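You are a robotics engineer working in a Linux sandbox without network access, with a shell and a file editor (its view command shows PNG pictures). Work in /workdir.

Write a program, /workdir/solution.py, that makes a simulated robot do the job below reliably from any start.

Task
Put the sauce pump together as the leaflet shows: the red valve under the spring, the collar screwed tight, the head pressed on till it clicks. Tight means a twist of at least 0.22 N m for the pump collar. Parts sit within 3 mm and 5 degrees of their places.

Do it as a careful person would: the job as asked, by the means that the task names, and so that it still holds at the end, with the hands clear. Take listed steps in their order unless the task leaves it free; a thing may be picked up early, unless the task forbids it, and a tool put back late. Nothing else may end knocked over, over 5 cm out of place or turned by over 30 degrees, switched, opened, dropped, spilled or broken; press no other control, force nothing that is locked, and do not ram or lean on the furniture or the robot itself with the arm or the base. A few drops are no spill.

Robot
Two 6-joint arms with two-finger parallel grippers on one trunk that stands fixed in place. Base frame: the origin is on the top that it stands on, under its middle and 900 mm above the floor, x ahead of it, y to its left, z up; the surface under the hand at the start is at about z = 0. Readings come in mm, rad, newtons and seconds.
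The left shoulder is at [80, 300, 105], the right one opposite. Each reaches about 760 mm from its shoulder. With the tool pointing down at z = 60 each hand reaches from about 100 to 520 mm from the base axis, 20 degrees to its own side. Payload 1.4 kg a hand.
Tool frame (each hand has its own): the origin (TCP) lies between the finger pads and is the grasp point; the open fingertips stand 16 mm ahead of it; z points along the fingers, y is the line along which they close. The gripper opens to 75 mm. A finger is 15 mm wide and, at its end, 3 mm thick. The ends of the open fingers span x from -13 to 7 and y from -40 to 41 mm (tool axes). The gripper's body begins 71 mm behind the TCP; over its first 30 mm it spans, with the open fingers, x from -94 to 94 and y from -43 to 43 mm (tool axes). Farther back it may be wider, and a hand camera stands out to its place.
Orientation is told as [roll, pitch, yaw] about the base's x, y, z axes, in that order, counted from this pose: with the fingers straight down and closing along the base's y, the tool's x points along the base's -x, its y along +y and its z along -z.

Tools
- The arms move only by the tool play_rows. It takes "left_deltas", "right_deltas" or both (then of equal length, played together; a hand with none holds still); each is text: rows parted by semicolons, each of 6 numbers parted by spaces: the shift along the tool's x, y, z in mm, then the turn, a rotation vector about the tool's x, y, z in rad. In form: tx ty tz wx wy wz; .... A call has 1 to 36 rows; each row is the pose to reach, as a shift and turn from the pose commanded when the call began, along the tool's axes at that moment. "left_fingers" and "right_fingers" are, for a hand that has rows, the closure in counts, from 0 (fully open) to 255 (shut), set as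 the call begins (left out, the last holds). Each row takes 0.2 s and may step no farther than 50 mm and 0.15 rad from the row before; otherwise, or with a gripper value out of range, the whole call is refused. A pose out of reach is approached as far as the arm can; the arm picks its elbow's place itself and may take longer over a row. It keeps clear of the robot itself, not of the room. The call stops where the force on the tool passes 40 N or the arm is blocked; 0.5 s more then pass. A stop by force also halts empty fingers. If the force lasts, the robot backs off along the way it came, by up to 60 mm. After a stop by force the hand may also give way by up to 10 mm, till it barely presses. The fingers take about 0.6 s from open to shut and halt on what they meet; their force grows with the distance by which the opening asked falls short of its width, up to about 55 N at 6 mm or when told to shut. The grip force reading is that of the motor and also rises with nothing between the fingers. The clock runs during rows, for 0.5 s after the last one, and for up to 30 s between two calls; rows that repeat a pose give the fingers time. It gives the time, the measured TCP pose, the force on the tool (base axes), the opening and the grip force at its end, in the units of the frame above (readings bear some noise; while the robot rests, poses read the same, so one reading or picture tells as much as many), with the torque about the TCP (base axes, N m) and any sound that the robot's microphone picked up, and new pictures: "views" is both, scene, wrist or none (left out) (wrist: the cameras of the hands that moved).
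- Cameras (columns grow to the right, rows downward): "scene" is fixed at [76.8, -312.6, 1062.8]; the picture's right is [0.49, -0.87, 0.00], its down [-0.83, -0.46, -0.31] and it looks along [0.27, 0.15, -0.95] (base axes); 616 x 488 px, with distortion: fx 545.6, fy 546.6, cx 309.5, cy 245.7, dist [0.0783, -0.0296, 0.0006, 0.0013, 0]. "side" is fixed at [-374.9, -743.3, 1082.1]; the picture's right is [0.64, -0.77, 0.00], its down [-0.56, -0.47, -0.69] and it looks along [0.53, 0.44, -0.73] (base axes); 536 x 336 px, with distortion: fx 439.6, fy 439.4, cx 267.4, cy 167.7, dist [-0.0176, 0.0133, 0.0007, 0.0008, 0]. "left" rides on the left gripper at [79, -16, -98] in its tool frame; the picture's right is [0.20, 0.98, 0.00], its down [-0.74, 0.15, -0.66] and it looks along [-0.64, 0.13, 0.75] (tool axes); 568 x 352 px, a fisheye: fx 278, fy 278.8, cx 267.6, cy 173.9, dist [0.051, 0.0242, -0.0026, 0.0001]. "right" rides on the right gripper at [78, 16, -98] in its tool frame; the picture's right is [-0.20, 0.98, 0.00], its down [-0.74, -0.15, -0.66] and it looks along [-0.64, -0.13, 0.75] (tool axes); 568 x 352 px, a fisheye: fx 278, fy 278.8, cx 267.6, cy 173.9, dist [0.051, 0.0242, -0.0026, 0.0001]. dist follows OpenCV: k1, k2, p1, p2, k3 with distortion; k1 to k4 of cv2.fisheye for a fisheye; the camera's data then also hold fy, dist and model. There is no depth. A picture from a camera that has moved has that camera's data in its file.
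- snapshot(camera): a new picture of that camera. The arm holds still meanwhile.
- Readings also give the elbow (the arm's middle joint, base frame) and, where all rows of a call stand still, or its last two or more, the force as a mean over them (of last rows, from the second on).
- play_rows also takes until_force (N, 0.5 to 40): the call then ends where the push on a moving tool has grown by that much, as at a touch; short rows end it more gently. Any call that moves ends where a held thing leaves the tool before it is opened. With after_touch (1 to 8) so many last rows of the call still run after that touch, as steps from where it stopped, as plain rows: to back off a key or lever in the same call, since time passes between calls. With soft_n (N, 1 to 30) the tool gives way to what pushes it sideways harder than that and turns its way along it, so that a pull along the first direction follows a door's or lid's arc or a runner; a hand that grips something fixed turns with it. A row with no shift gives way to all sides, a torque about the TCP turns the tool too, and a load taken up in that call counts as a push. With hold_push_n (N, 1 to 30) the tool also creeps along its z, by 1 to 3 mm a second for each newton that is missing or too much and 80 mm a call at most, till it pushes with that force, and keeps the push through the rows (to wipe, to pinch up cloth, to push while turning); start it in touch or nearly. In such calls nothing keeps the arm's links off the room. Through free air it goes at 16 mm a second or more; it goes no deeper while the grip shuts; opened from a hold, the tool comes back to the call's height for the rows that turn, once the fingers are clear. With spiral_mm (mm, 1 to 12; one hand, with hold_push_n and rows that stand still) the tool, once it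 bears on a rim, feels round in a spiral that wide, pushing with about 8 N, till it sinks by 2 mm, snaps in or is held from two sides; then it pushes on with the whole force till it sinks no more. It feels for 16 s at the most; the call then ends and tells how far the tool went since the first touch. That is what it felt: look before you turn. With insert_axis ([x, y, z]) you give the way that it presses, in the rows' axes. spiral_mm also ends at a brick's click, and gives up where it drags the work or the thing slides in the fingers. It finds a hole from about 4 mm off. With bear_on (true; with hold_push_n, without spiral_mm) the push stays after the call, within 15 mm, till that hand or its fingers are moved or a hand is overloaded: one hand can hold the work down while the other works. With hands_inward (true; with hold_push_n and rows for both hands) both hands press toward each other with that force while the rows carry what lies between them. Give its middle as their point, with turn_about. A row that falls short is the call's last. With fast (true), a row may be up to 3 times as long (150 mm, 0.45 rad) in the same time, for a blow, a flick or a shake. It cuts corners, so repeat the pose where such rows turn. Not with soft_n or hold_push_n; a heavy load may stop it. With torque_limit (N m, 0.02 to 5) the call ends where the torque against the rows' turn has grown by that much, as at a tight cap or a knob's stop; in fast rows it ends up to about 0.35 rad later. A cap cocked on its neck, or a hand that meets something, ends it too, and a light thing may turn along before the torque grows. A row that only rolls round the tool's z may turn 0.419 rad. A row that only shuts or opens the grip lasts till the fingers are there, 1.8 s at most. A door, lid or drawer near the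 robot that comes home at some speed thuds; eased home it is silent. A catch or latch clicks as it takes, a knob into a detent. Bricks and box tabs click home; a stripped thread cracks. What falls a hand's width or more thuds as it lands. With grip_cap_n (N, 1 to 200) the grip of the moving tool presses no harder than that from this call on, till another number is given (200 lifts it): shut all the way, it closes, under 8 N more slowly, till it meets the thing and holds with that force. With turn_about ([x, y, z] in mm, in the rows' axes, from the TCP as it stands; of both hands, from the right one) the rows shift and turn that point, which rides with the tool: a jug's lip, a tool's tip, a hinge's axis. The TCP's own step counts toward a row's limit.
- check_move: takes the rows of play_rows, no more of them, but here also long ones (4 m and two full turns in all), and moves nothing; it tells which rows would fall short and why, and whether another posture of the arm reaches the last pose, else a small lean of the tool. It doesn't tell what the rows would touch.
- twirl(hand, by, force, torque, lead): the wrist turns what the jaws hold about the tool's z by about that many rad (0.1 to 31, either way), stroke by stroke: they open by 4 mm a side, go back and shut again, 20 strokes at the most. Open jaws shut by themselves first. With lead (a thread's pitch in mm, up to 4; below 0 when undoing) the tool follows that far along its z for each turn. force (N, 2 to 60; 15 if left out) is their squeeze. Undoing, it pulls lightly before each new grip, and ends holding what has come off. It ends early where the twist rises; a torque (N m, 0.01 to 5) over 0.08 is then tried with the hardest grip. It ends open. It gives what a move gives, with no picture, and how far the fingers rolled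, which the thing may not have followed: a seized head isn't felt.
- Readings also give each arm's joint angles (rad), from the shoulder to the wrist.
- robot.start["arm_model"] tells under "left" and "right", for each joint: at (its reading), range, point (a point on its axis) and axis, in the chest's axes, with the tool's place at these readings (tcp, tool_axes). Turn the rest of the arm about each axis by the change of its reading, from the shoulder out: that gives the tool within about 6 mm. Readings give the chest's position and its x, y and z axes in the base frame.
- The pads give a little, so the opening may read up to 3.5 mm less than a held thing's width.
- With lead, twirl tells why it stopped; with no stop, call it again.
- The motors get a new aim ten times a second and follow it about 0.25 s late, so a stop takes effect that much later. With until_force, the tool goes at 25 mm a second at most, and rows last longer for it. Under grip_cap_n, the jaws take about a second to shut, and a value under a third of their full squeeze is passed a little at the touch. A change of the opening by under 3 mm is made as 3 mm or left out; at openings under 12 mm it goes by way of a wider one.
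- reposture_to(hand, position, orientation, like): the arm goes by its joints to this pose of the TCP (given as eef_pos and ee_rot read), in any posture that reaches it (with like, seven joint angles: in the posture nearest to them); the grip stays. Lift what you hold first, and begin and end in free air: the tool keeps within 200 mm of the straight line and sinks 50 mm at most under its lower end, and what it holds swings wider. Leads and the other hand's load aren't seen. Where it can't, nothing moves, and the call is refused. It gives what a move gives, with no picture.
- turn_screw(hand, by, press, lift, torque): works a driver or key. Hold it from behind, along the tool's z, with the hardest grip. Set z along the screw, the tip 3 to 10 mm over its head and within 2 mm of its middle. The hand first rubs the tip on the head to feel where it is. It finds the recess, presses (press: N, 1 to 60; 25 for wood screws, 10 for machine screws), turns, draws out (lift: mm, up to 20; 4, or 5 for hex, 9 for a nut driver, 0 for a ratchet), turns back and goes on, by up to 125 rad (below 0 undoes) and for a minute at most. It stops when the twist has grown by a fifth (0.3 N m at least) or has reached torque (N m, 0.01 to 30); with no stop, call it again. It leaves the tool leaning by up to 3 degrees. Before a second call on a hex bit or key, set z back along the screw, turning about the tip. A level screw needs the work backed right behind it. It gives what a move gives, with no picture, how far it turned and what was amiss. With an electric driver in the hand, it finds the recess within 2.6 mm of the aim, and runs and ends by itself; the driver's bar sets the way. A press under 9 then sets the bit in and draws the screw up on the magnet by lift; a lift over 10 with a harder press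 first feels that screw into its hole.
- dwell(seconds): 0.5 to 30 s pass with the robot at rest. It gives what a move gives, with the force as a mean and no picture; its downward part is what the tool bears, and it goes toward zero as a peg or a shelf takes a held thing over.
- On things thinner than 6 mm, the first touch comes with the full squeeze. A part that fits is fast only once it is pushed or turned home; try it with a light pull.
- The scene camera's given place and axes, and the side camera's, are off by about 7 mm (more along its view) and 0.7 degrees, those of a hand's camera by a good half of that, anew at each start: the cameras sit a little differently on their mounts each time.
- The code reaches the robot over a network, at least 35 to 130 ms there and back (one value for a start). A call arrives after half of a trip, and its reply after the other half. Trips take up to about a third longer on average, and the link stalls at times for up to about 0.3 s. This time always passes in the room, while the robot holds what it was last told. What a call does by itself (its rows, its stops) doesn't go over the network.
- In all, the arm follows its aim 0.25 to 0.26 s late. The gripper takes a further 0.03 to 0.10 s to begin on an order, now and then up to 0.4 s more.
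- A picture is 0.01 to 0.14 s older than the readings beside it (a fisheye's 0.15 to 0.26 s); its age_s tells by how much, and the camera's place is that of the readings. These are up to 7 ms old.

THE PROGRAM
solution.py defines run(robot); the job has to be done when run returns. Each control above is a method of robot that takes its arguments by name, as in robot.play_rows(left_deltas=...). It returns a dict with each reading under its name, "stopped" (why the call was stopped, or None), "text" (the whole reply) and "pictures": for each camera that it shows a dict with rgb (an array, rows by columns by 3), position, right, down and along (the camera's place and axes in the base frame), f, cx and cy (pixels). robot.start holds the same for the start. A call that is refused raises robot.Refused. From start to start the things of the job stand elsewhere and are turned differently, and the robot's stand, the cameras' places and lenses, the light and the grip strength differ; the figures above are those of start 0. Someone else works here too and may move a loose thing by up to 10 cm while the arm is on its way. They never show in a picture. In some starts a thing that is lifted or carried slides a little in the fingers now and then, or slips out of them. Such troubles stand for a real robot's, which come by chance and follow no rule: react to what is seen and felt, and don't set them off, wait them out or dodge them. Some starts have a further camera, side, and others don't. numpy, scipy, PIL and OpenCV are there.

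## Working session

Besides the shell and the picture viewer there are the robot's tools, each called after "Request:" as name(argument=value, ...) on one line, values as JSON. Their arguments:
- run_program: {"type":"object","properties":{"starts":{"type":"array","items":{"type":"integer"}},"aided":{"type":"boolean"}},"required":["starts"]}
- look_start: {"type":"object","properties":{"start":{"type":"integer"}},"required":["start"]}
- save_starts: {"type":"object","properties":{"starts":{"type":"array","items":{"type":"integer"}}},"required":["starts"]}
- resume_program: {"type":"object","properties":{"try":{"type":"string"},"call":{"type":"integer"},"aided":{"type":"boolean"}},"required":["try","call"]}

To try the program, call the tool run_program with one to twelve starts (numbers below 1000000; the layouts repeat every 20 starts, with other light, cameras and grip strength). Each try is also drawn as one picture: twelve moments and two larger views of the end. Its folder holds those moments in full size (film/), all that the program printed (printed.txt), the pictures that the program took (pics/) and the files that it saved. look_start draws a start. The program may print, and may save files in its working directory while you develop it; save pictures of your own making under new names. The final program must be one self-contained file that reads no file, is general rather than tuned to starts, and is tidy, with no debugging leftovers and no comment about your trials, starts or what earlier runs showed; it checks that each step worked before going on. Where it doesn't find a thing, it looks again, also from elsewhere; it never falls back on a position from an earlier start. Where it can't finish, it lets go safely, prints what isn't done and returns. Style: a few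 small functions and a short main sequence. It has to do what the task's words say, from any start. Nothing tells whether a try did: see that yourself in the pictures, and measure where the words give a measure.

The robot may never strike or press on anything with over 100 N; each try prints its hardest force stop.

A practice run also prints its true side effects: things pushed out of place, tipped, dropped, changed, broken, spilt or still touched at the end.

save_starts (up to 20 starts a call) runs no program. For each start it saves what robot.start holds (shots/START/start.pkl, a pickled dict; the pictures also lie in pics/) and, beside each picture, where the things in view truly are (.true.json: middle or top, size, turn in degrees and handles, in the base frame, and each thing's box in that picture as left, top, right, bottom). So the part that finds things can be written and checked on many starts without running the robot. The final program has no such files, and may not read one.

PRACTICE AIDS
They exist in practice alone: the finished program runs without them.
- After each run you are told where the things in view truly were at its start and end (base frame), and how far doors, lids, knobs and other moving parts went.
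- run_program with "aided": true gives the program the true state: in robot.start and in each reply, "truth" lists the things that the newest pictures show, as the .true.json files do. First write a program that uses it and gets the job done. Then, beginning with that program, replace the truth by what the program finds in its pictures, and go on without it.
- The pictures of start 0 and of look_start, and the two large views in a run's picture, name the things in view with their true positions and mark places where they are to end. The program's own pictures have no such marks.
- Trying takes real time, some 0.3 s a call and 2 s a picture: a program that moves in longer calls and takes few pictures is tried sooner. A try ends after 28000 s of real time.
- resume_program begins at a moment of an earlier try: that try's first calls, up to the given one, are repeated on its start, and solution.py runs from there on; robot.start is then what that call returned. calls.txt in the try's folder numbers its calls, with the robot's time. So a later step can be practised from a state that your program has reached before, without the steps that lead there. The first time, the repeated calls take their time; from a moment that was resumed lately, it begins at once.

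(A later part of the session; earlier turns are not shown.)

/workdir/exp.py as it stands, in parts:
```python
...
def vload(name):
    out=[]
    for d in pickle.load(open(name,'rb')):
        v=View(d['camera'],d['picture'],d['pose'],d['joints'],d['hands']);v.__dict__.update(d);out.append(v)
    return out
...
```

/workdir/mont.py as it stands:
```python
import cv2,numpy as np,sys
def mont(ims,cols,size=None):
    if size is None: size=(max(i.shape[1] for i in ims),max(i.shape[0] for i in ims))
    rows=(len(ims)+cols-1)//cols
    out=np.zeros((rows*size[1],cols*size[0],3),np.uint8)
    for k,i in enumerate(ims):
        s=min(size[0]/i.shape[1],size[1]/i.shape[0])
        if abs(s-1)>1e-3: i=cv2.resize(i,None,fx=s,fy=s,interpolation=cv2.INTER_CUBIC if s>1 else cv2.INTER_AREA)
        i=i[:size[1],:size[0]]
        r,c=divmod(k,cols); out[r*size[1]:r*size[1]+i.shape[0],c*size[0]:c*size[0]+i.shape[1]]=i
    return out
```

```bash
cd /workdir; cat src/d_calib.py src/e_plan.py src/f_job.py
```

```text
# ---------------------------------------------------------------- calibration

# Looks over the top for the left arm, mirrored for the right: x, y, z, then heading, lean and roll in degrees.
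LOOKS = [(250, 280, 230, 0, 35, 0), (370, 330, 200, -35, 30, 0), (380, 120, 250, -10, 40, 25),
         (260, 60, 170, -60, 15, 0), (330, -60, 190, -30, 35, -25), (270, 170, 220, 10, 50, 0),
         (340, 180, 160, -55, 25, 30), (300, 40, 240, -10, 35, -30)]
# Straight edges of a finger in the tool's frame, y counted from its inner face: start, end, outward direction.
FINGER_EDGES = np.array([[(5.94, 2.6, 14.53), (6.57, 6.93, -12.85), Y], [(6.57, 6.93, -12.85), (7.23, 16.75, -38), Y],
                         [(5.94, 0, 14.53), (5.94, 2.6, 14.53), Z], [(-6.11, 0, 14.53), (-18.63, 0, 0.53), -Y],
                         [(-18.63, 0, 0.53), (-57.09, 2.13, -45), -Y]])
ARM_SPREAD = np.array([0.01, 0.012, 0.012, 0.04, 0.04, 0.04, 2.5, 2.5, 3.5, 0.004, 0.004, 0.004, 0.003, 2, 2, 1.2])
SCENE_SPREAD = np.array([7, 7, 15, 0.01, 0.01, 0.01])
STRAY_SPREAD = np.array([0.05, 0.1, 0.1, 0.1, 0.1, 0.1]) * DEG
BOARD_SPREAD = np.array([30, 30, 0.01, 1e-5, 1e-5, 0.05])


def finger_edge_errors(arm, views):
    """Finds the open fingers in an arm's pictures; returns their pixel errors as a function of the mount's error."""
    grey = np.quantile([view.picture["rgb"].mean(2) for view in views], 0.7, axis=0)
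    image = cv2.GaussianBlur(np.minimum(grey / 255, 0.7) ** 2.2, (0, 0), 0.7).astype(np.float32)
    edges = [(start + share * (end - start) + views[0].hands[arm.name][1] / 2 * Y, outwards, unit(end - start))
             for start, end, outwards in FINGER_EDGES for share in np.linspace(0.15, 0.85, 2 + int(norm(end - start) / 4))]
    points, outwards, along = np.moveaxis(np.concatenate([edges, np.array(edges) * [1, -1, 1]]), 1, 0)
    mount_error = np.zeros(6)
    for spread in (12, 8, 5, 3, 2, 1.5):
        pixels, normals = pixels_across(views[0], points, outwards, along, arm.drawn_mount @ from_row(mount_error))
        offsets = np.arange(-2.5 * spread - 1, 2.5 * spread + 1.1, 0.5)
        profiles = sample(image, pixels[:, None] + offsets[:, None] * normals[:, None])
        found, strength = strongest_step(np.gradient(profiles, axis=1), offsets, spread)
        weights = np.minimum(strength / 0.01, 1) * 3 / spread

        def errors(error, pixels=pixels, normals=normals, found=found, weights=weights):
            moved = views[0].project(points, arm.drawn_mount @ from_row(error)) - pixels
            return weights * ((moved * normals).sum(1) - found)

        mount_error = ARM_SPREAD[6:12] * robust_step(lambda x: errors(x * ARM_SPREAD[6:12]), mount_error / ARM_SPREAD[6:12])
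    return errors


def match_features(views):
    """Indices of two views and the two rays, for each feature that both of them show."""
    sift, features, matches = cv2.SIFT_create(contrastThreshold=0.015), [], []
    for view in views:
        brightest = np.max([other.picture["rgb"].mean(2) for other in views if other.camera == view.camera], axis=0)
        beside_fingers = cv2.erode((brightest > 110).astype(np.uint8), np.ones((11, 11)))
        grey = cv2.cvtColor(view.picture["rgb"], cv2.COLOR_RGB2GRAY)
        spots, codes = sift.detectAndCompute(grey, None if view.camera == "scene" else beside_fingers)
        features.append((view.rays(cv2.KeyPoint_convert(spots) - 0.25), np.sqrt(codes / codes.sum(1, keepdims=True))))
    for i, j in itertools.combinations(range(len(views)), 2):
        distance = 1 - features[i][1] @ features[j][1].T
        partner, nearest = distance.argmin(1), np.partition(distance, 1, axis=1)
        clear = (nearest[:, 0] < 0.6 * nearest[:, 1]) & (distance.argmin(0)[partner] == np.arange(len(partner)))
        matches += [(i, j, features[i][0][k], features[j][0][partner[k]]) for k in np.nonzero(clear)[0]]
    return [np.array(column) for column in zip(*matches)]


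def ray_errors(cameras, matches):
    """For each matched feature: by how many pixels its two rays miss each other."""
    first, second, u, v = matches
    u, v = np.einsum("nab,nb->na", cameras[first, :3, :3], u), np.einsum("nab,nb->na", cameras[second, :3, :3], v)
    base = place(cameras[second]) - place(cameras[first])
    a, b = np.cross(base, u), np.cross(base, v)
    return 278 * (a * v).sum(1) / np.sqrt((a * a).sum(1) + (b * b).sum(1))


def calibrate(rig, views, board):
    """Finds the errors of arms and cameras that make all pictures agree; corrects the views and the board."""
    spreads = [ARM_SPREAD, ARM_SPREAD, SCENE_SPREAD, BOARD_SPREAD, np.tile(STRAY_SPREAD, len(views))]
    fingers = [finger_edge_errors(arm, [view for view in views if view.camera == name]) for name, arm in rig.arms.items()]
    matches, first_board = match_features(views), board.pose
    joints = {name: np.array([view.joints[name] for view in views]) for name in rig.arms}
    drawn = np.array([camera_pose(view.picture) for view in views])

    def state(scaled):
        *arms, scene, moved, stray = np.split(scaled * np.concatenate(spreads), np.cumsum([len(s) for s in spreads[:-1]]))
        models = {name: ArmModel(arm.side, arm.drawn_mount, error) for (name, arm), error in zip(rig.arms.items(), arms)}
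        poses = {name: model.tool(joints[name] + stray.reshape(-1, 6)) @ model.mount for name, model in models.items()}
        poses["scene"] = drawn @ from_row(scene)
        cameras = np.array([poses[view.camera][k] for k, view in enumerate(views)])
        return models, scene, cameras, first_board @ from_row(moved)

    def residuals(scaled):
        models, _, cameras, board_pose = state(scaled)
        mounts = [errors(model.error[6:12]) for errors, model in zip(fingers, models.values())]
        rims = [edge_errors(view, edge, board_pose, camera) for view, edge, camera in zip(views, edges, cameras)]
        return np.concatenate([ray_errors(cameras, matches) / tolerance, *mounts, *rims])

    scaled = np.zeros(sum(map(len, spreads)))
    for tolerance, edge_spread in ((30, 0), (12, 0), (5, 0), (2.5, 0), (2, 8), (2, 4), (1.5, 2), (1.5, 1)):
        edges = [edge_matches(view, board, [], edge_spread) for view in views if edge_spread]
        scaled = robust_step(residuals, scaled)
        models, rig.scene_error, cameras, board.pose = state(scaled)
        for view, camera in zip(views, cameras):
            view.pose = camera
            view.hands = {name: (model.tool(view.joints[name]), view.hands[name][1]) for name, model in models.items()}
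    for name, arm in rig.arms.items():
        arm.model = models[name]
# ---------------------------------------------------------------- planning

PINCH = np.array([-1.0, 0, 8])  # the point of the pads that is laid on a part's axis
BACK_OFF, LIFT, SPARE = 55.0, 35.0, 18.0  # the way in along the fingers, the way up, and the opening beyond a part's width
HEADINGS = 24


@dataclass
class Grasps:
    """Ways to hold a part, as arrays over heading and kind: the tool in the part's frame, the width held, and merit."""
    tools: np.ndarray
    widths: np.ndarray
    merits: np.ndarray


def grasps_of(part):
    heading, rank, lean = grid(np.arange(HEADINGS) * 2 * np.pi / HEADINGS, range(len(part.grips)), np.arange(-75, 76, 10) * DEG)
    height, width = np.array(part.grips, float)[rank].T
    tools = tool_pose(height[:, None] * Z, heading, lean) @ shift(-PINCH)
    fits = clearance(hand(tools, width[:, None] + 3), [part.at(np.eye(4))]) > 0.7
    merits = np.where(fits, -rank - abs(abs(lean) - 25 * DEG) / (20 * DEG) - (lean < 0), -np.inf)
    return Grasps(*(values.reshape(HEADINGS, -1, *values.shape[1:]) for values in (tools, width, merits)))


def ease(arm, stations, wanted, obstacles):
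    """How comfortably the arm takes all stations, each a pair of tool poses and openings; -inf where it cannot."""
    joints = [arm.model.solve(tools[wanted]) for tools, _ in stations]
    slack = np.min([room(q) for q in joints], axis=0)
    gaps = np.where(slack > 0.04, 10.0, 0)
    for q, (_, openings) in zip(joints, stations):
        open_ = gaps > 3
        if open_.any():
            movers = limbs(arm, q[open_], np.minimum(openings[wanted][open_, None], 75))
            gaps[open_] = np.minimum(gaps[open_], clearance(movers, obstacles, 10.0))
    scores = np.full(wanted.shape, -np.inf)
    scores[wanted] = np.where(gaps > 3, np.minimum(slack, 0.3) / 0.1 + gaps / 2, -np.inf)
    return scores


def ease_at_rest(arm, pose, grasps, wanted, obstacles):
    """For taking a part up from this pose, or setting it down there."""
    tools, opening = pose @ grasps.tools, grasps.widths + SPARE
    stations = [(tools, opening), (tools @ shift(-0.4 * BACK_OFF * Z), opening), (tools @ shift(-BACK_OFF * Z), opening + 75),
                (shift(LIFT * Z) @ tools, grasps.widths)]
    return ease(arm, stations, wanted, obstacles)


def lowest_hold(part, tools):
    """How far down on the pump the part can be carried, with the tool held like this in the part's frame."""
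    fingertips = apply(tools, FINGER[:6])[..., 2].min(-1)
    return np.maximum(part.seat, (part.mouth if part.peg else part.seat) + 2.5 - fingertips)


def ease_at_pump(arm, part, crock, grasps, wanted, obstacles):
    height = lowest_hold(part, grasps.tools)
    low, high = crock @ shift(height[..., None] * Z) @ grasps.tools, crock @ shift((part.mouth + 12) * Z) @ grasps.tools
    opening = grasps.widths + SPARE
    stations = [(low, opening), (high, grasps.widths), (low @ shift(-BACK_OFF * Z), opening)]
    return ease(arm, stations, wanted & (height <= part.free), obstacles)


def same_poses(part, pose):
    return [pose] + part.reversible * [pose @ shift(part.solids[0].centre * 2) @ turn(X, np.pi)]


@dataclass
class Carry:
    """One taking up and setting down: the part as it lies and as it is to lie, and the tool in its frame."""
    score: float
    arm: Arm
    start: np.ndarray
    end: np.ndarray
    tool: np.ndarray
    width: float


def best_carry(part, grasps, starts, end, ease_at_end):
    """Starts are triples of arm, pose and ease; ease_at_end gives it for an arm and the grasps that are wanted."""
    period, carries = HEADINGS // part.turns, []
    for arm, start, taking in starts:
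        wanted = np.tile(np.isfinite(taking).reshape(-1, period, taking.shape[1]).any(0), (part.turns, 1))
        putting = ease_at_end(arm, wanted)
        scores = np.array([taking + grasps.merits + np.roll(putting, -k * period, 0) for k in range(part.turns)])
        k, *best = np.unravel_index(scores.argmax(), scores.shape)
        carries.append(Carry(scores.max(), arm, start, end @ turn(Z, k * 2 * np.pi / part.turns),
                             grasps.tools[tuple(best)], grasps.widths[tuple(best)]))
    return max(carries, key=lambda carry: carry.score)


def route(arm, goal, obstacles, load=None):
    """Joints to pass on a free way to the goal, raising the arm at the shoulder as far as needed."""
    def gaps(path):
        movers = limbs(arm, path, arm.opening())
        if load is not None:
            movers.append(load.at(arm.model.tool(path) @ inv(arm.pose()) @ load.pose))
        return clearance(movers, obstacles, 20.0)

    start, raised = arm.joints(), -np.eye(6)[1]
    at_ends = gaps(np.array([start, goal]))
    for first, second in sorted(itertools.product((0, 0.1, 0.22, 0.4, 0.65), repeat=2), key=sum):
        way = [start, start + first * raised, goal + second * raised, goal]
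        path = np.vstack([arm.between(a, b, 12) for a, b in zip(way, way[1:])])
        from_ends = norm(place(arm.model.tool(path))[:, None] - place(arm.model.tool(np.array([start, goal]))), axis=-1)
        if (gaps(path) >= np.minimum((at_ends - 3 + 0.12 * from_ends).min(1), 16)).all():
            return way[1:]
    raise Trouble(f"the {arm.name} arm has no free way")


def lookouts(arm, target, obstacles, distances=(190, 230, 280, 340), downs=(15, 28, 45)):
    """Joints from which the arm's camera sees a point just beyond its fingertips; with the camera's places."""
    heading, down, distance = grid(np.arange(HEADINGS) * 2 * np.pi / HEADINGS, np.array(downs) * DEG, distances)
    eye = place(arm.model.mount)
    tools = tool_pose(target, heading, 62 * DEG - down) @ shift(-eye - distance[:, None] * unit(50 * Z - eye))
    joints = arm.model.solve(tools)
    joints = joints[room(joints) > 0.06]
    if len(joints):
        joints = joints[clearance(limbs(arm, joints, 75), obstacles, 26.0) > 25]
    return joints, place(arm.model.tool(joints) @ arm.model.mount)
# ---------------------------------------------------------------- the job

def parked(arm):
    return solve_joints(arm.side, tool_pose([60, 560 * arm.side, 240], 90 * DEG * arm.side, 25 * DEG))


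class Bench:
    """What is known of the work top and of the pump so far."""

    def __init__(self, robot):
        self.rig, self.parts, self.fitted = Rig(robot), pump_parts(), []
        self.crock, self.views, self.fixtures = self.parts["crock"], [], []

    def survey(self):
        for arm in self.rig.arms.values():
            heading = -arm.side * arm.joints()[0]
            raised = tool_pose(place(shift([60, 300 * arm.side, 240]) @ turn(Z, heading) @ shift(280 * X)), heading, 25 * DEG)
            arm.swing(solve_joints(arm.side, raised), parked(arm), opening=75)
        self.views = [self.rig.look("scene")]
        for arm in self.rig.arms.values():
            looks = np.array(LOOKS) * [1, arm.side, 1, arm.side * DEG, DEG, arm.side * DEG]
            stops = solve_joints(arm.side, tool_pose(looks[:, :3], *looks[:, 3:].T))
            for joints in stops:
                arm.swing(joints)
                self.views.append(self.rig.look(arm.name))
            arm.swing(stops[0], parked(arm))
        self.board = find_board(self.views[0])
        calibrate(self.rig, self.views, self.board)
        self.fixtures = fixtures(self.board)

    def things(self, *without):
        known = [part for part in self.parts.values() if part.pose is not None and part not in without]
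        return self.fixtures + [replace(part, berth=0.5) if part in self.fitted else part for part in known]

    def obstacles(self, arm, *without):
        other = self.rig.other(arm)
        upper_arm = Thing("upper arm", UPPER_ARM_SOLIDS, other.model.links(other.joints())[0])
        return self.things(*without) + limbs(other, other.joints(), other.opening()) + [upper_arm]

    def travel(self, arm, joints, load=None, **options):
        grip = None if load is None else inv(arm.pose()) @ load.pose
        arm.swing(*route(arm, joints, self.obstacles(arm, load), load), **options)
        if load is not None:
            load.pose = arm.pose() @ grip
```

```bash
cd /workdir; cat dev.py exp.py solution.py
```

```text
# development helpers: loads src modules into one namespace
os_=__import__("os");os_.environ.update(OMP_NUM_THREADS="1",OPENBLAS_NUM_THREADS="1")
import glob,pickle,os,sys,time
import numpy as np
np.set_printoptions(precision=2,suppress=True,linewidth=170)
for _f in sorted(glob.glob('/workdir/src/*.py')):
    exec(compile(open(_f).read(),_f,'exec'),globals())
from mont import mont
import __main__
class Fake:
    class Refused(Exception): pass
    def __init__(s,start): s.start=start
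    def snapshot(s,camera): return s.next
def replay(L,pick=lambda r:True):
    f=Fake(L[0]);rig=Rig(f);V=[]
    for r in L[1:]:
        if 'left_eef_pos' in r:
            rig.reply=r
            for a in rig.arms.values(): a.update()
        for k in r.get('pictures',{}):
            if k!='side' and pick(r): f.next=r;v=rig.look(k);v.tag=r.get('tag');v.truth=r.get('truth');V.append(v)
    return rig,V
def rectify(v,centre,half=(30,30),k=7,up=Z):
    centre=np.array(centre,float);d=centre-place(v.pose);r=unit(np.cross(d,up))
    a,b=np.meshgrid(np.arange(-half[0]*k,half[0]*k)/k,-np.arange(-half[1]*k,half[1]*k)/k)
    px=v.project(centre+a[...,None]*r+b[...,None]*up).astype(np.float32)
    im=cv2.remap(v.picture['rgb'][:,:,::-1],px,None,cv2.INTER_CUBIC)
    for i in range(-half[0]//5*5,half[0]+1,5):
        for j in range(-half[1]//5*5,half[1]+1,5):
            cv2.circle(im,((i+half[0])*k,(half[1]-j)*k),2 if i==0 or j==0 else 1,(0,255,0),-1)
    cv2.putText(im,'el%.0f d%.0f z%.0f'%(np.degrees(np.arcsin(-unit(d)[2])),norm(d),centre[2]),(2,12),0,.45,(255,255,255));return im
# truth-driven experiment harness
import dev
from dev import *
NAMES={'crock':'sauce crock','lid':'crock lid','barrel':'pump barrel','valve':'foot valve','spring':'return spring','plunger':'pump plunger','collar':'pump collar','head':'pump head'}
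class Spy:
    def __init__(s,robot): s.r=robot;s.start=robot.start;s.Refused=robot.Refused;s.truth={};s.n=0;s.note(robot.start)
    def note(s,r):
        rings=[t for t in r.get('truth') or [] if t['name']=='portion ring']
        if len(rings)==2: s.truth['rings']=rings
        for t in r.get('truth') or []: s.truth[t['name']]=t
        s.last=r
    def __getattr__(s,n):
        if n.startswith('__'): raise AttributeError(n)
        def f(**k):
            r=getattr(s.r,n)(**k);s.n+=1;s.note(r);return r
        return f
def true_pose(part,t):
    h=max(S.corners[:,2].max() for S in part.solids);y=t['yaw']*DEG
    M=shift(t['centre'])@turn(Z,y-90*DEG*(part.name in('crock','head')))@shift(-h/2*Z)
    return M@shift(-24*X) if part.name=='head' else M
def set_truth(b,spy,names=None):
    for n,p in b.parts.items():
        if names and n not in names: continue
        t=spy.truth['rings'][n.startswith('second')] if 'ring' in n.split() else spy.truth[NAMES[n]]
        p.pose=true_pose(p,t)
def dump(b,name='bench.pkl',**k):
    st=dict(models={n:(a.drawn_mount,a.model.error,a.slack) for n,a in b.rig.arms.items()},scene=b.rig.scene_error,board=b.board.pose,poses={n:p.pose for n,p in b.parts.items()},fitted=[p.name for p in b.fitted],truth=b.rig.robot.truth,**k)
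    pickle.dump(st,open(name,'wb'))
def vdump(views,name='views.pkl'):
    pickle.dump([dict(v.__dict__,maps={}) for v in views],open(name,'wb'))
def vload(name):
    out=[]
    for d in pickle.load(open(name,'rb')):
        v=View(d['camera'],d['picture'],d['pose'],d['joints'],d['hands']);v.__dict__.update(d);out.append(v)
    return out
def restore(b,name):
    st=pickle.load(open(name,'rb'))
    for n,a in b.rig.arms.items(): a.drawn_mount,e,a.slack=st['models'][n];a.model=ArmModel(a.side,a.drawn_mount,e)
    b.rig.scene_error=st['scene'];b.board=Thing('board',BOARD,st['board']);b.fixtures=fixtures(b.board)
    for n,p in st['poses'].items(): b.parts[n].pose=p
    b.fitted=[b.parts[n] for n in st['fitted']];return st
def settle(arm,goal,point=np.zeros(3),tol=.7,n=5):
    for _ in range(n):
        e=place(goal@shift(point))-place(arm.pose()@shift(point))
        if norm(e)<tol: break
        arm.slide(shift(e)@arm.pose())
    return norm(e)
def show(arm,tag,r=None):
    r=r or arm.rig.reply
    print(' ',tag,'#%d'%arm.rig.robot.n,place(arm.pose()),'F',arm.reading('ft_force'),'T',arm.reading('torque'),'op',arm.opening(),'|',' '.join(l for l in r['text'].split('\n') if not l.startswith(('left','right','chest','time','truth')))[:330])
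def take(b,part):
    g=grasps_of(part);t=time.process_time()
    starts=[(a,p,ease_at_rest(a,p,g,np.isfinite(g.merits),b.things(part))) for a in b.rig.arms.values() for p in same_poses(part,part.pose)]
    c=best_carry(part,g,starts,b.crock.pose,lambda a,w:ease_at_pump(a,part,b.crock.pose,g,w,b.things(part)))
    print(part.name,c.arm.name,'score %.1f lean %.0f h %.0f'%(c.score,np.arccos(-c.tool[2,2])/DEG,place(c.tool@shift(PINCH))[2]),'cpu %.1f'%(time.process_time()-t))
    if not np.isfinite(c.score): raise Trouble('no plan')
    arm=c.arm;o=b.rig.other(arm);b.travel(o,parked(o));tool=c.start@c.tool
    b.travel(arm,arm.model.solve(tool@shift(-BACK_OFF*Z)),opening=75);look(b,arm.name,part,'hover')
    arm.slide(tool@shift(-12*Z),opening=min(75,c.width+SPARE));arm.slide(tool,6);e=settle(arm,tool)
    arm.grip(0);show(arm,'grip %.1f'%e)
    grip=inv(arm.pose())@c.start;grip=shift(-Y*place(grip@shift(place(c.tool@shift(PINCH))))[1])@grip
    look(b,arm.name,part,'gripped');arm.slide(shift(LIFT*Z)@arm.pose());part.pose=arm.pose()@grip
    return c,grip
def look(b,cam,part,tag):
    v=b.rig.look(cam);v.tag=(part.name,tag);v.poses={n:p.pose for n,p in b.parts.items()};v.truth=b.rig.robot.last.get('truth');b.views.append(v);return v
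def watch(b,arm,part,target):
    o=b.rig.other(arm);J,E=lookouts(o,target,b.obstacles(o));own=unit((place(arm.pose()@arm.model.mount)-target)[:2])
    sc=3*abs(unit((E-target)[:,:2])@[own[1],-own[0]])-norm(E-target,axis=1)/100-abs(unit(E-target)[:,2]-.4)
    b.travel(o,J[sc.argmax()]);return o
def tr(b,n):
    t=b.rig.robot.truth[NAMES.get(n,'portion ring')];return n,t['centre'],t['yaw'],t['tilt'],t['foot_top_z']
def down(arm): return [float(x) for x in unit(place(inv(arm.read_pose())@links(arm.side,arm.model.solve(shift(-10*Z)@arm.pose())+arm.slack)[-1]))]
import sys;sys.path.insert(0,'/workdir')
from exp import *
def run(robot):
    spy=Spy(robot);b=Bench(spy)
    try:
        b.survey();set_truth(b,spy);G=b.board.pose@inv(shift([*spy.truth['pump drying board']['centre'][:2],0]));print(place(G))
        for p in b.parts.values(): p.pose=shift(place(b.board.pose)-[*spy.truth['pump drying board']['centre'][:2],0])@p.pose
        dump(b,'b0.pkl',n=spy.n);print('calls',spy.n)
        for n in('lid','barrel','valve','spring','plunger'):
            part=b.parts[n];c,grip=take(b,part);arm=c.arm
            at=lambda z:c.end@shift(z*Z)@inv(grip)
            b.travel(arm,arm.model.solve(at(part.mouth+12)),part)
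            o=watch(b,arm,part,place(c.end@shift(part.mouth*Z)))
            arm.slide(at(part.mouth+5));settle(arm,at(part.mouth+5),place(grip));part.pose=arm.pose()@grip
            look(b,arm.name,part,'above');look(b,o.name,part,'above');show(arm,'above');print('  ',tr(b,n),tr(b,'crock'))
            dump(b,f'b_{n}.pkl',n=spy.n,grip=grip,end=c.end,arm=arm.name)
            low=lowest_hold(part,inv(grip))
            arm.slide(at(low),2.5,until_force=5);z=place(arm.pose()@grip)[2]-12;show(arm,'down z %.1f low %.1f'%(z,low))
            if z>part.mouth-3:
                arm.play([arm.joints()]*4,hold_push_n=6,spiral_mm=5,insert_axis=down(arm));z=place(arm.pose()@grip)[2]-12;show(arm,'spiral z %.1f'%z)
                if z>low+3: arm.slide(shift((low-z)*Z)@arm.pose(),3,until_force=8);show(arm,'on z %.1f'%(place(arm.pose()@grip)[2]-12))
            part.pose=arm.pose()@grip;look(b,o.name,part,'in')
            arm.grip(min(75,c.width+SPARE));show(arm,'open');arm.slide(arm.pose()@shift(-BACK_OFF*Z))
            part.pose=c.end@shift(part.seat*Z);b.fitted.append(part)
            look(b,arm.name,part,'after');look(b,o.name,part,'after');print('  ',tr(b,n),tr(b,'crock'))
            b.travel(o,parked(o));b.travel(arm,parked(arm),opening=75)
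            dump(b,f'b_{n}_done.pkl',n=spy.n)
    finally: vdump(b.views)
```

View /workdir/runs/009_start6/film.png

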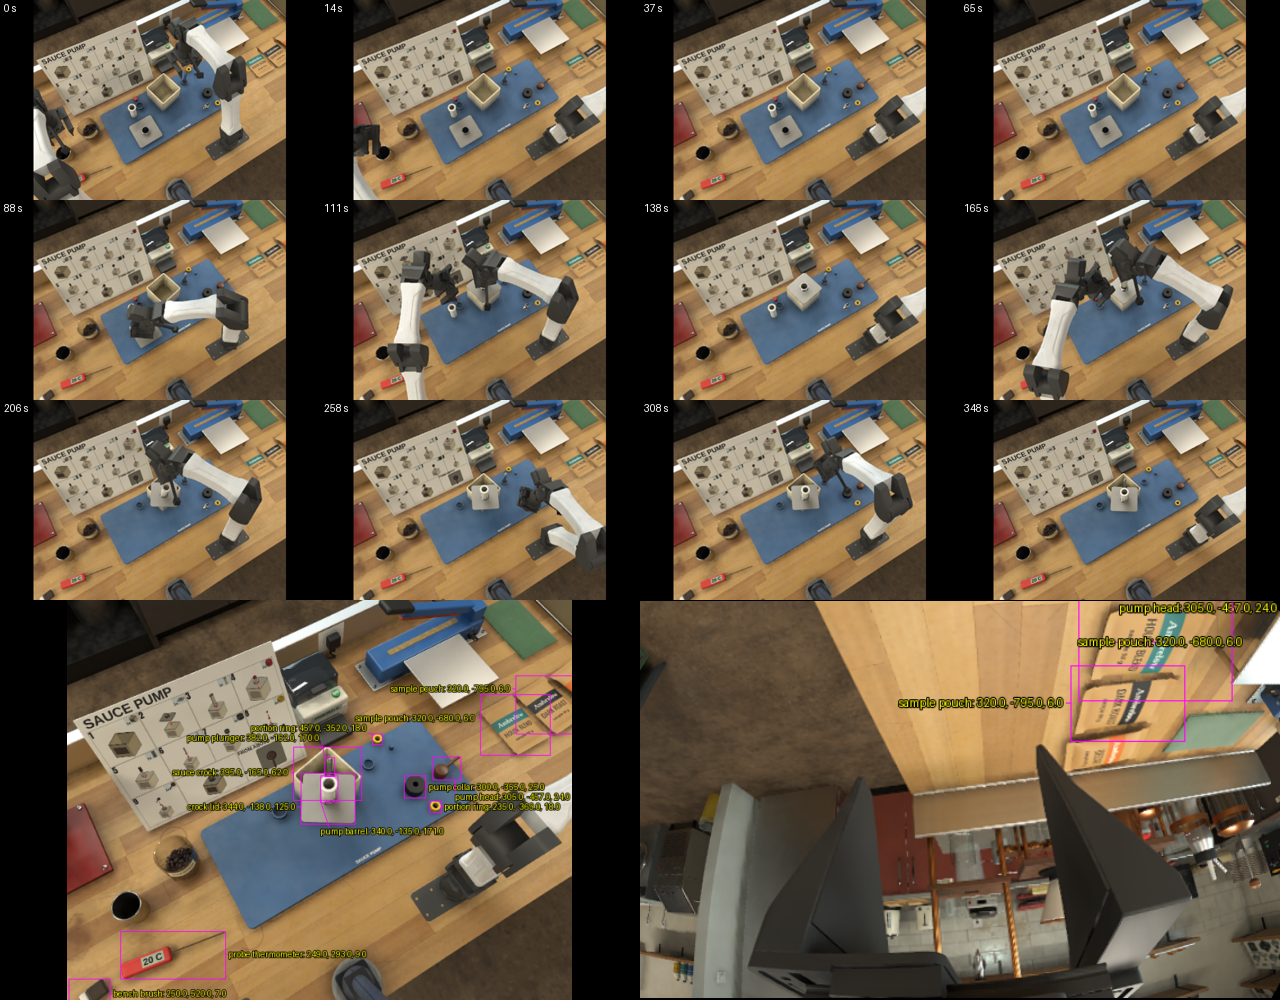

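```bash
cd /workdir; ls runs/009_start6 runs/009_start6/pics | head -100; sed -n 55,70p runs/009_start6/calls.txt | cut -c1-250; cat mont.py; cat tbl.txt | head -30
```

```text
runs/009_start6:
b0.pkl
b_barrel.pkl
b_barrel_done.pkl
b_lid.pkl
b_lid_done.pkl
b_plunger.pkl
b_plunger_done.pkl
b_spring.pkl
b_spring_done.pkl
b_valve.pkl
b_valve_done.pkl
calls.txt
film
film.png
pics
printed.txt
solution.py
views.pkl

runs/009_start6/pics:
000_left.json
000_left.png
000_right.json
000_right.png
000_scene.json
000_scene.png
000_side.json
000_side.png
004_scene.json
004_scene.png
006_left.json
006_left.png
009_left.json
009_left.png
011_left.json
011_left.png
013_left.json
013_left.png
016_left.json
016_left.png
018_left.json
018_left.png
021_left.json
021_left.png
023_left.json
023_left.png
027_right.json
027_right.png
030_right.json
030_right.png
032_right.json
032_right.png
034_right.json
034_right.png
037_right.json
037_right.png
039_right.json
039_right.png
042_right.json
042_right.png
044_right.json
044_right.png
051_right.json
051_right.png
061_right.json
061_right.png
075_right.json
075_right.png
076_left.json
076_left.png
080_left.json
080_left.png
083_right.json
083_right.png
084_left.json
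084_left.png
092_right.json
092_right.png
102_right.json
102_right.png
111_right.json
111_right.png
112_left.json
112_left.png
114_left.json
114_left.png
117_right.json
117_right.png
118_left.json
118_left.png
126_right.json
126_right.png
135_right.json
135_right.png
148_right.json
148_right.png
149_left.json
149_left.png
153_left.json
55 107.7 s play_rows
56 108.5 s play_rows
57 109.2 s play_rows
58 110.0 s play_rows
59 110.8 s play_rows
60 110.8 s snapshot
61 110.9 s snapshot
62 112.7 s play_rows
63 118.7 s play_rows
64 118.8 s snapshot
65 120.4 s play_rows
66 121.7 s play_rows
67 121.8 s snapshot
68 121.8 s snapshot
69 130.0 s play_rows
70 131.3 s play_rows
import cv2,numpy as np,sys
def mont(ims,cols,size=None):
    if size is None: size=(max(i.shape[1] for i in ims),max(i.shape[0] for i in ims))
    rows=(len(ims)+cols-1)//cols
    out=np.zeros((rows*size[1],cols*size[0],3),np.uint8)
    for k,i in enumerate(ims):
        s=min(size[0]/i.shape[1],size[1]/i.shape[0])
        if abs(s-1)>1e-3: i=cv2.resize(i,None,fx=s,fy=s,interpolation=cv2.INTER_CUBIC if s>1 else cv2.INTER_AREA)
        i=i[:size[1],:size[0]]
        r,c=divmod(k,cols); out[r*size[1]:r*size[1]+i.shape[0],c*size[0]:c*size[0]+i.shape[1]]=i
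    return out
--- 0 ['scene', 'right', 'left', 'side'] [  76.8 -312.6 1062.8] (488, 616, 3) 545.6 [399.4, 296.2, 130.5] [399.8, -296.8, 130.6] [0.0, 0.0, 105.0]
    sauce crock [231.0, -177.0, 62.0] [112.0, 112.0, 100.0] 142.0 0 [12.0, 112.0] 
    crock lid [196.0, 52.0, 25.0] [114.0, 114.0, 26.0] -110.0 0 [12.0, 38.0] 
    pump barrel [390.0, -32.0, 60.0] [35.0, 35.0, 96.0] -131.0 0 [12.0, 108.0] 
    foot valve [451.0, 67.0, 8.0] [21.0, 21.0, 16.0] -56.0 180 [0.0, 16.0] 
    return spring [399.0, -411.0, 35.0] [20.0, 20.0, 46.0] 125.0 0 [12.0, 58.0] 
    pump plunger [360.0, -295.0, 60.0] [21.0, 21.0, 95.0] -90.0 0 [12.0, 107.0] HID
    portion ring [378.0, -461.0, 18.0] [24.0, 24.0, 12.0] -32.0 0 [12.0, 24.0] 
    portion ring [328.0, -412.0, 18.0] [24.0, 24.0, 12.0] -130.0 0 [12.0, 24.0] 
    pump collar [408.0, -189.0, 25.0] [46.0, 46.0, 26.0] 128.0 0 [12.0, 38.0] 
    pump head [181.0, -395.0, 24.0] [34.0, 82.0, 24.0] -146.0 0 [12.0, 37.0] 
    cup of grounds [320.0, 330.0, 33.0] [60.0, 57.0, 65.0] -90.0 0 [0.0, 65.0] 
    roasted bean jar [360.0, 200.0, 50.0] [80.0, 80.0, 100.0] -90.0 0 [0.0, 100.0] 
    print key [543.0, -310.0, 79.0] None None None None HID
    label printer [560.0, -270.0, 51.0] [130.0, 200.0, 101.0] -90.0 0 [0.0, 101.0] 
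    pump drying board [285.0, -170.0, 14.0] [620.0, 260.0, 28.0] -90.0 0 [0.0, 28.0] 
    label printer cover [611.0, -270.0, 91.0] None None None None 
--- 1 ['scene', 'right', 'left', 'side'] [ -99.7 -277.7 1400.9] (488, 616, 3) 645.1 [397.1, 296.6, 131.5] [399.5, -297.1, 130.8] [0.1, -0.0, 104.9]
    sauce crock [310.0, -70.0, 62.0] [112.0, 112.0, 100.0] -90.0 0 [12.0, 112.0] 
    crock lid [277.0, 113.0, 25.0] [114.0, 114.0, 26.0] -86.0 0 [12.0, 38.0] 
    pump barrel [453.0, 190.0, 60.0] [35.0, 35.0, 96.0] 104.0 0 [12.0, 108.0] 
    foot valve [323.0, 203.0, 20.0] [21.0, 21.0, 16.0] 2.0 0 [12.0, 28.0] 
    return spring [409.0, -47.0, 35.0] [20.0, 20.0, 46.0] 174.0 0 [12.0, 58.0] 
    pump plunger [410.0, -195.0, 60.0] [21.0, 21.0, 95.0] -90.0 0 [12.0, 107.0] 
    portion ring [213.0, -163.0, 18.0] [24.0, 24.0, 12.0] 48.0 0 [12.0, 24.0] 
    portion ring [327.0, -393.0, 12.0] [24.0, 24.0, 12.0] -178.0 90 [-5.0, 29.0] 
    pump collar [295.0, -227.0, 25.0] [46.0, 46.0, 26.0] 14.0 0 [12.0, 38.0] 
    pump head [445.0, -368.0, 24.0] [34.0, 82.0, 24.0] 44.0 0 [12.0, 37.0] 
    roasted bean jar [410.0, 300.0, 50.0] [80.0, 80.0, 100.0] -90.0 0 [0.0, 100.0] 
    cup of grounds [370.0, 430.0, 33.0] [60.0, 57.0, 65.0] -90.0 0 [0.0, 65.0] 
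```

```bash
cd /workdir; cat > t_v.py <<'E'
from exp import *
V=vload('runs/009_start6/views.pkl')
ims=[]
for v in V:
    t=getattr(v,'tag',None)
    if t and t[0] in('lid','barrel') and t[1] in('above','in','after'):
        im=v.picture['rgb'][::-1,::-1,::-1].copy();cv2.putText(im,str(t)+v.camera,(5,15),0,.5,(0,255,255));ims.append(im)
cv2.imwrite('v/a.png',mont(ims,3))
print(len(ims))
E
python t_v.py
```

```text
10
```

View /workdir/v/a.png

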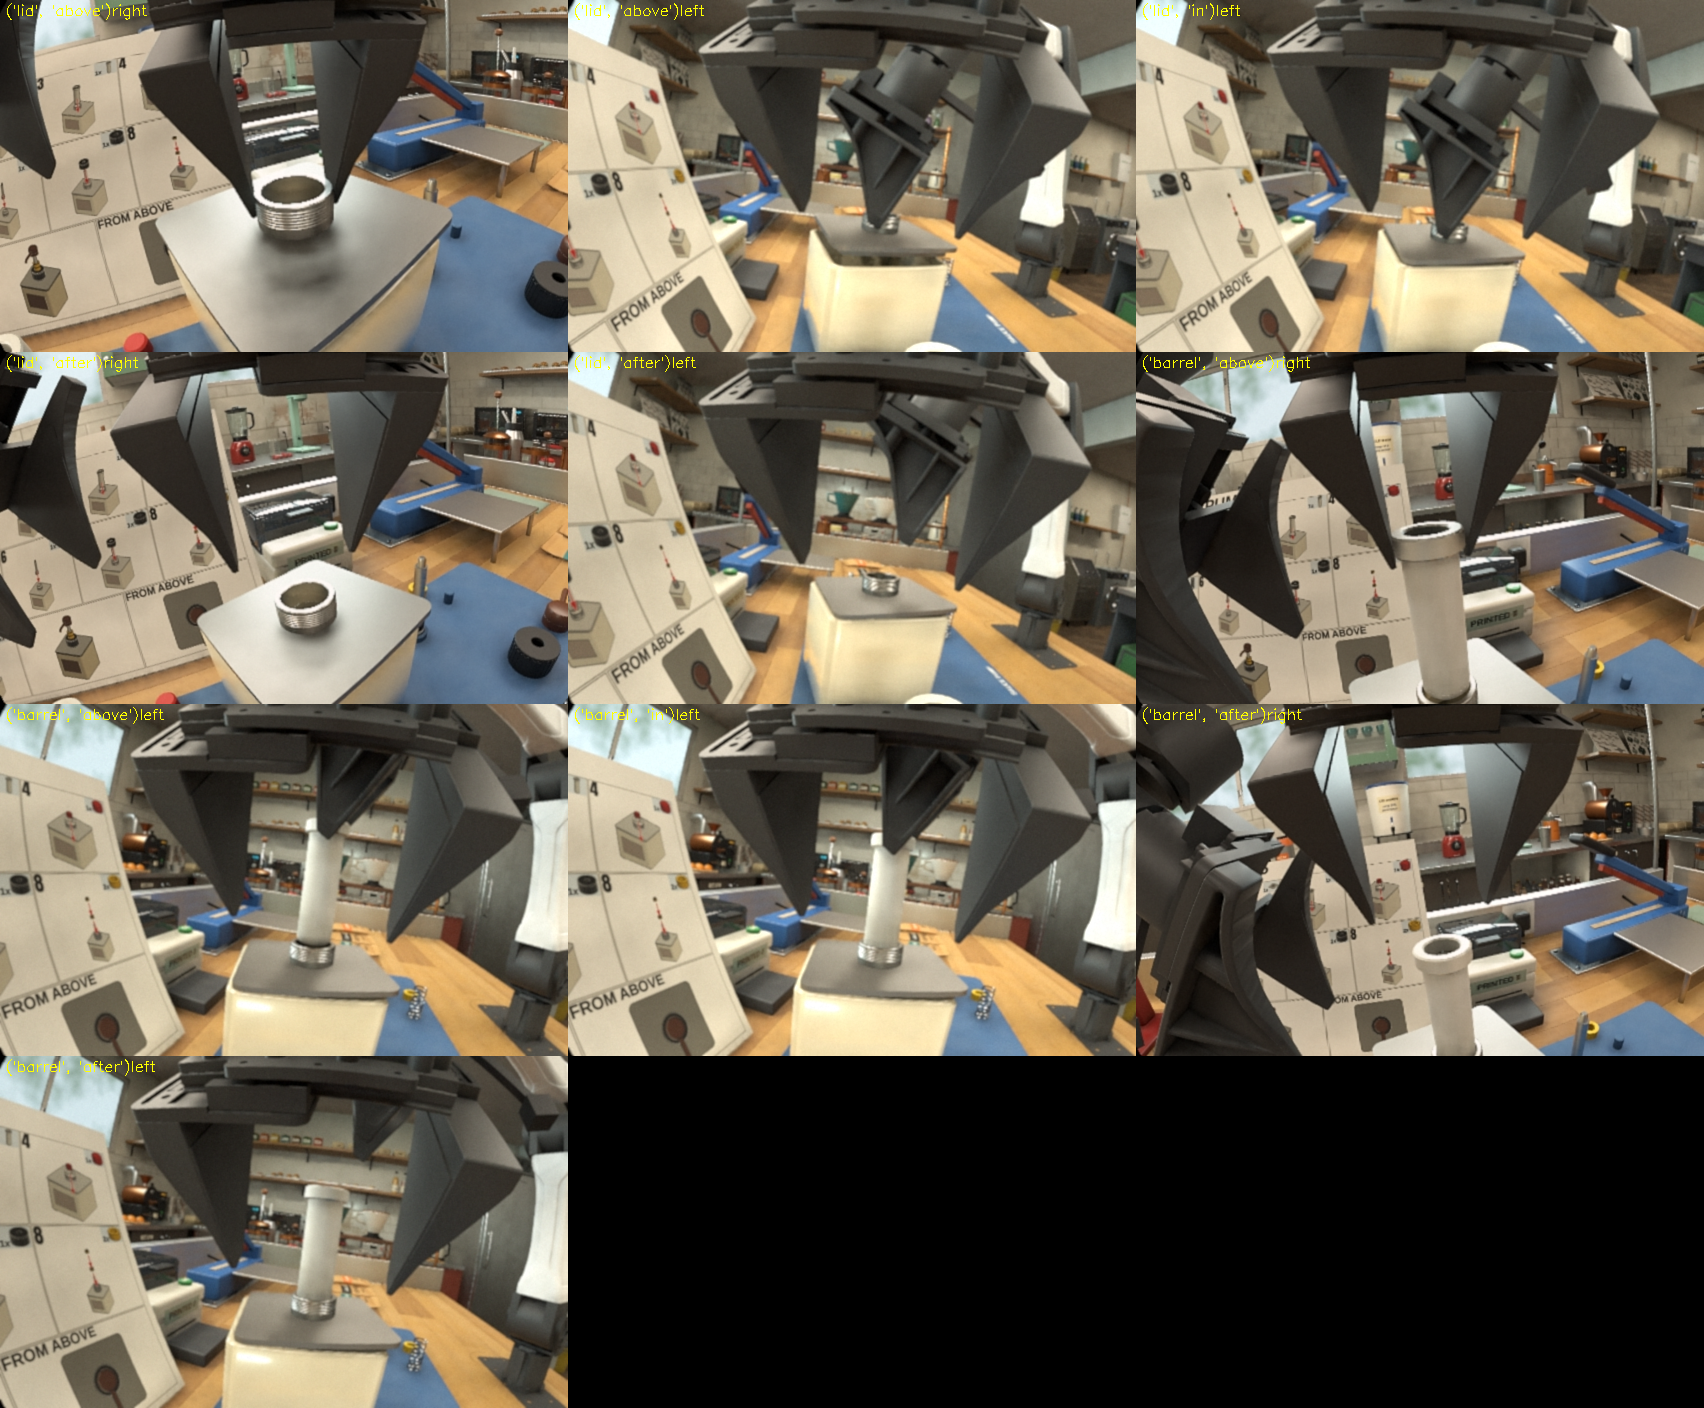

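```bash
cd /workdir; ls runs old; for r in runs/00[1-8]*; do echo "$r: $(ls $r | tr '\n' ' ') calls $(wc -l < $r/calls.txt)"; done; cat runs/007_start*/solution.py | head -60
```

```text
old:
a.txt
an1.py
an2.py
b.txt
cal1.pkl
cal1.py
cal2.pkl
cal2.py
cal3.pkl
cal3.py
cal4.py
cal5.py
cal6.py
cal7.py
fing.py

runs:
002_start7
003_start7
004_start12
004_start2
005_start1
005_start3
005_start9
006_start16
006_start19
006_start2
006_start9
007_start18
008_start18
009_start18
009_start6
runs/002_start7: pics  calls 
runs/003_start7: calls.txt film film.png log.pkl pics printed.txt solution.py  calls 16
runs/004_start12: calls.txt film film.png log.pkl pics printed.txt solution.py  calls 43
runs/004_start2: calls.txt film film.png log.pkl pics printed.txt solution.py  calls 43
runs/005_start1: calls.txt film film.png log.pkl pics printed.txt solution.py  calls 54
runs/005_start3: calls.txt film film.png log.pkl pics printed.txt solution.py  calls 54
runs/005_start9: calls.txt film film.png log.pkl pics printed.txt solution.py  calls 54
runs/006_start16: calls.txt film film.png log.pkl pics printed.txt solution.py  calls 26
runs/006_start19: calls.txt film film.png log.pkl pics printed.txt solution.py  calls 26
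runs/006_start2: calls.txt film film.png log.pkl pics printed.txt solution.py  calls 39
runs/006_start9: calls.txt film film.png log.pkl pics printed.txt solution.py  calls 39
runs/007_start18: calls.txt film film.png log.pkl pics printed.txt solution.py  calls 59
runs/008_start18: calls.txt film film.png log.pkl pics printed.txt solution.py  calls 138
import sys,os
sys.path.insert(0,'/workdir')
from lib0 import *
np.set_printoptions(precision=2,suppress=True,linewidth=170)
def run(robot):
    b=Bot(robot);h='right';rng=np.random.default_rng(0)
    C=b.pose(h)
    def play(P,**k):
        nonlocal C
        r=b.call('play_rows',**{h+'_deltas':txt([inv(C)@X for X in P])},**k);C=P[-1];r['C']=C;return r
    try:
        for M in (tool([330,-200,200],20,20),tool([450,-100,170],25,10)):
            play(jpath(h,ik(h,C),ik(h,M))[1:]+[M]*3)
            q0=ik(h,M);q=q0.copy()
            for a in np.r_[np.arange(.25,2.1,.25),np.arange(1.75,-2.1,-.25),np.arange(-1.5,0.1,.5)]:
                X=fk(h,q0+np.radians(a));play([X,X])['tag']='ramp'
            for i in range(30):
                q1=q0+np.radians(rng.normal(0,1,6));P=[fk(h,q+(q1-q)*k/3) for k in(1,2,3)];q=q1
                play(P+P[-1:])['tag']='rand'
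        bd=[t for t in robot.start['truth'] if 'board' in t['name']]
        M=tool([330,-200,60],20,10);play(jpath(h,ik(h,C),ik(h,M))[1:]+[M]*3,right_fingers=255)
        for f in(3,6,10):
            r=play([tool([330,-200,z],20,10) for z in range(56,0,-4)],until_force=f);print(r['text'])
            for k in range(2):
                r=b.call('play_rows',right_deltas='0 0 0 0 0 0;0 0 0 0 0 0');print(r['right_eef_pos'],r['right_ft_force'])
            C=b.pose(h);r=play([tool([330,-200,z],20,10) for z in(40,60,60)]);print(r['right_eef_pos'],r['right_ee_rot'],r['right_ft_force'])
        r=play([tool([330,-200,z],20,10) for z in(40,32,32)]);print(r['right_eef_pos'],r['right_ee_rot'],r['right_ft_force'])
        for f in(5,15):
            r=b.call('play_rows',right_deltas=';'.join(['0 0 0 0 0 0']*10),hold_push_n=f);print(r['text'])
            r=b.call('play_rows',right_deltas='0 0 0 0 0 0;0 0 0 0 0 0');print(r['right_eef_pos'],r['right_ft_force'])
            C=b.pose(h);r=play([tool([330,-200,z],20,10) for z in(40,32,32)]);print(r['right_eef_pos'],r['right_ee_rot'],r['right_ft_force'])
    finally: b.save()bash: runs/002_start7/calls.txt: No such file or directory
```

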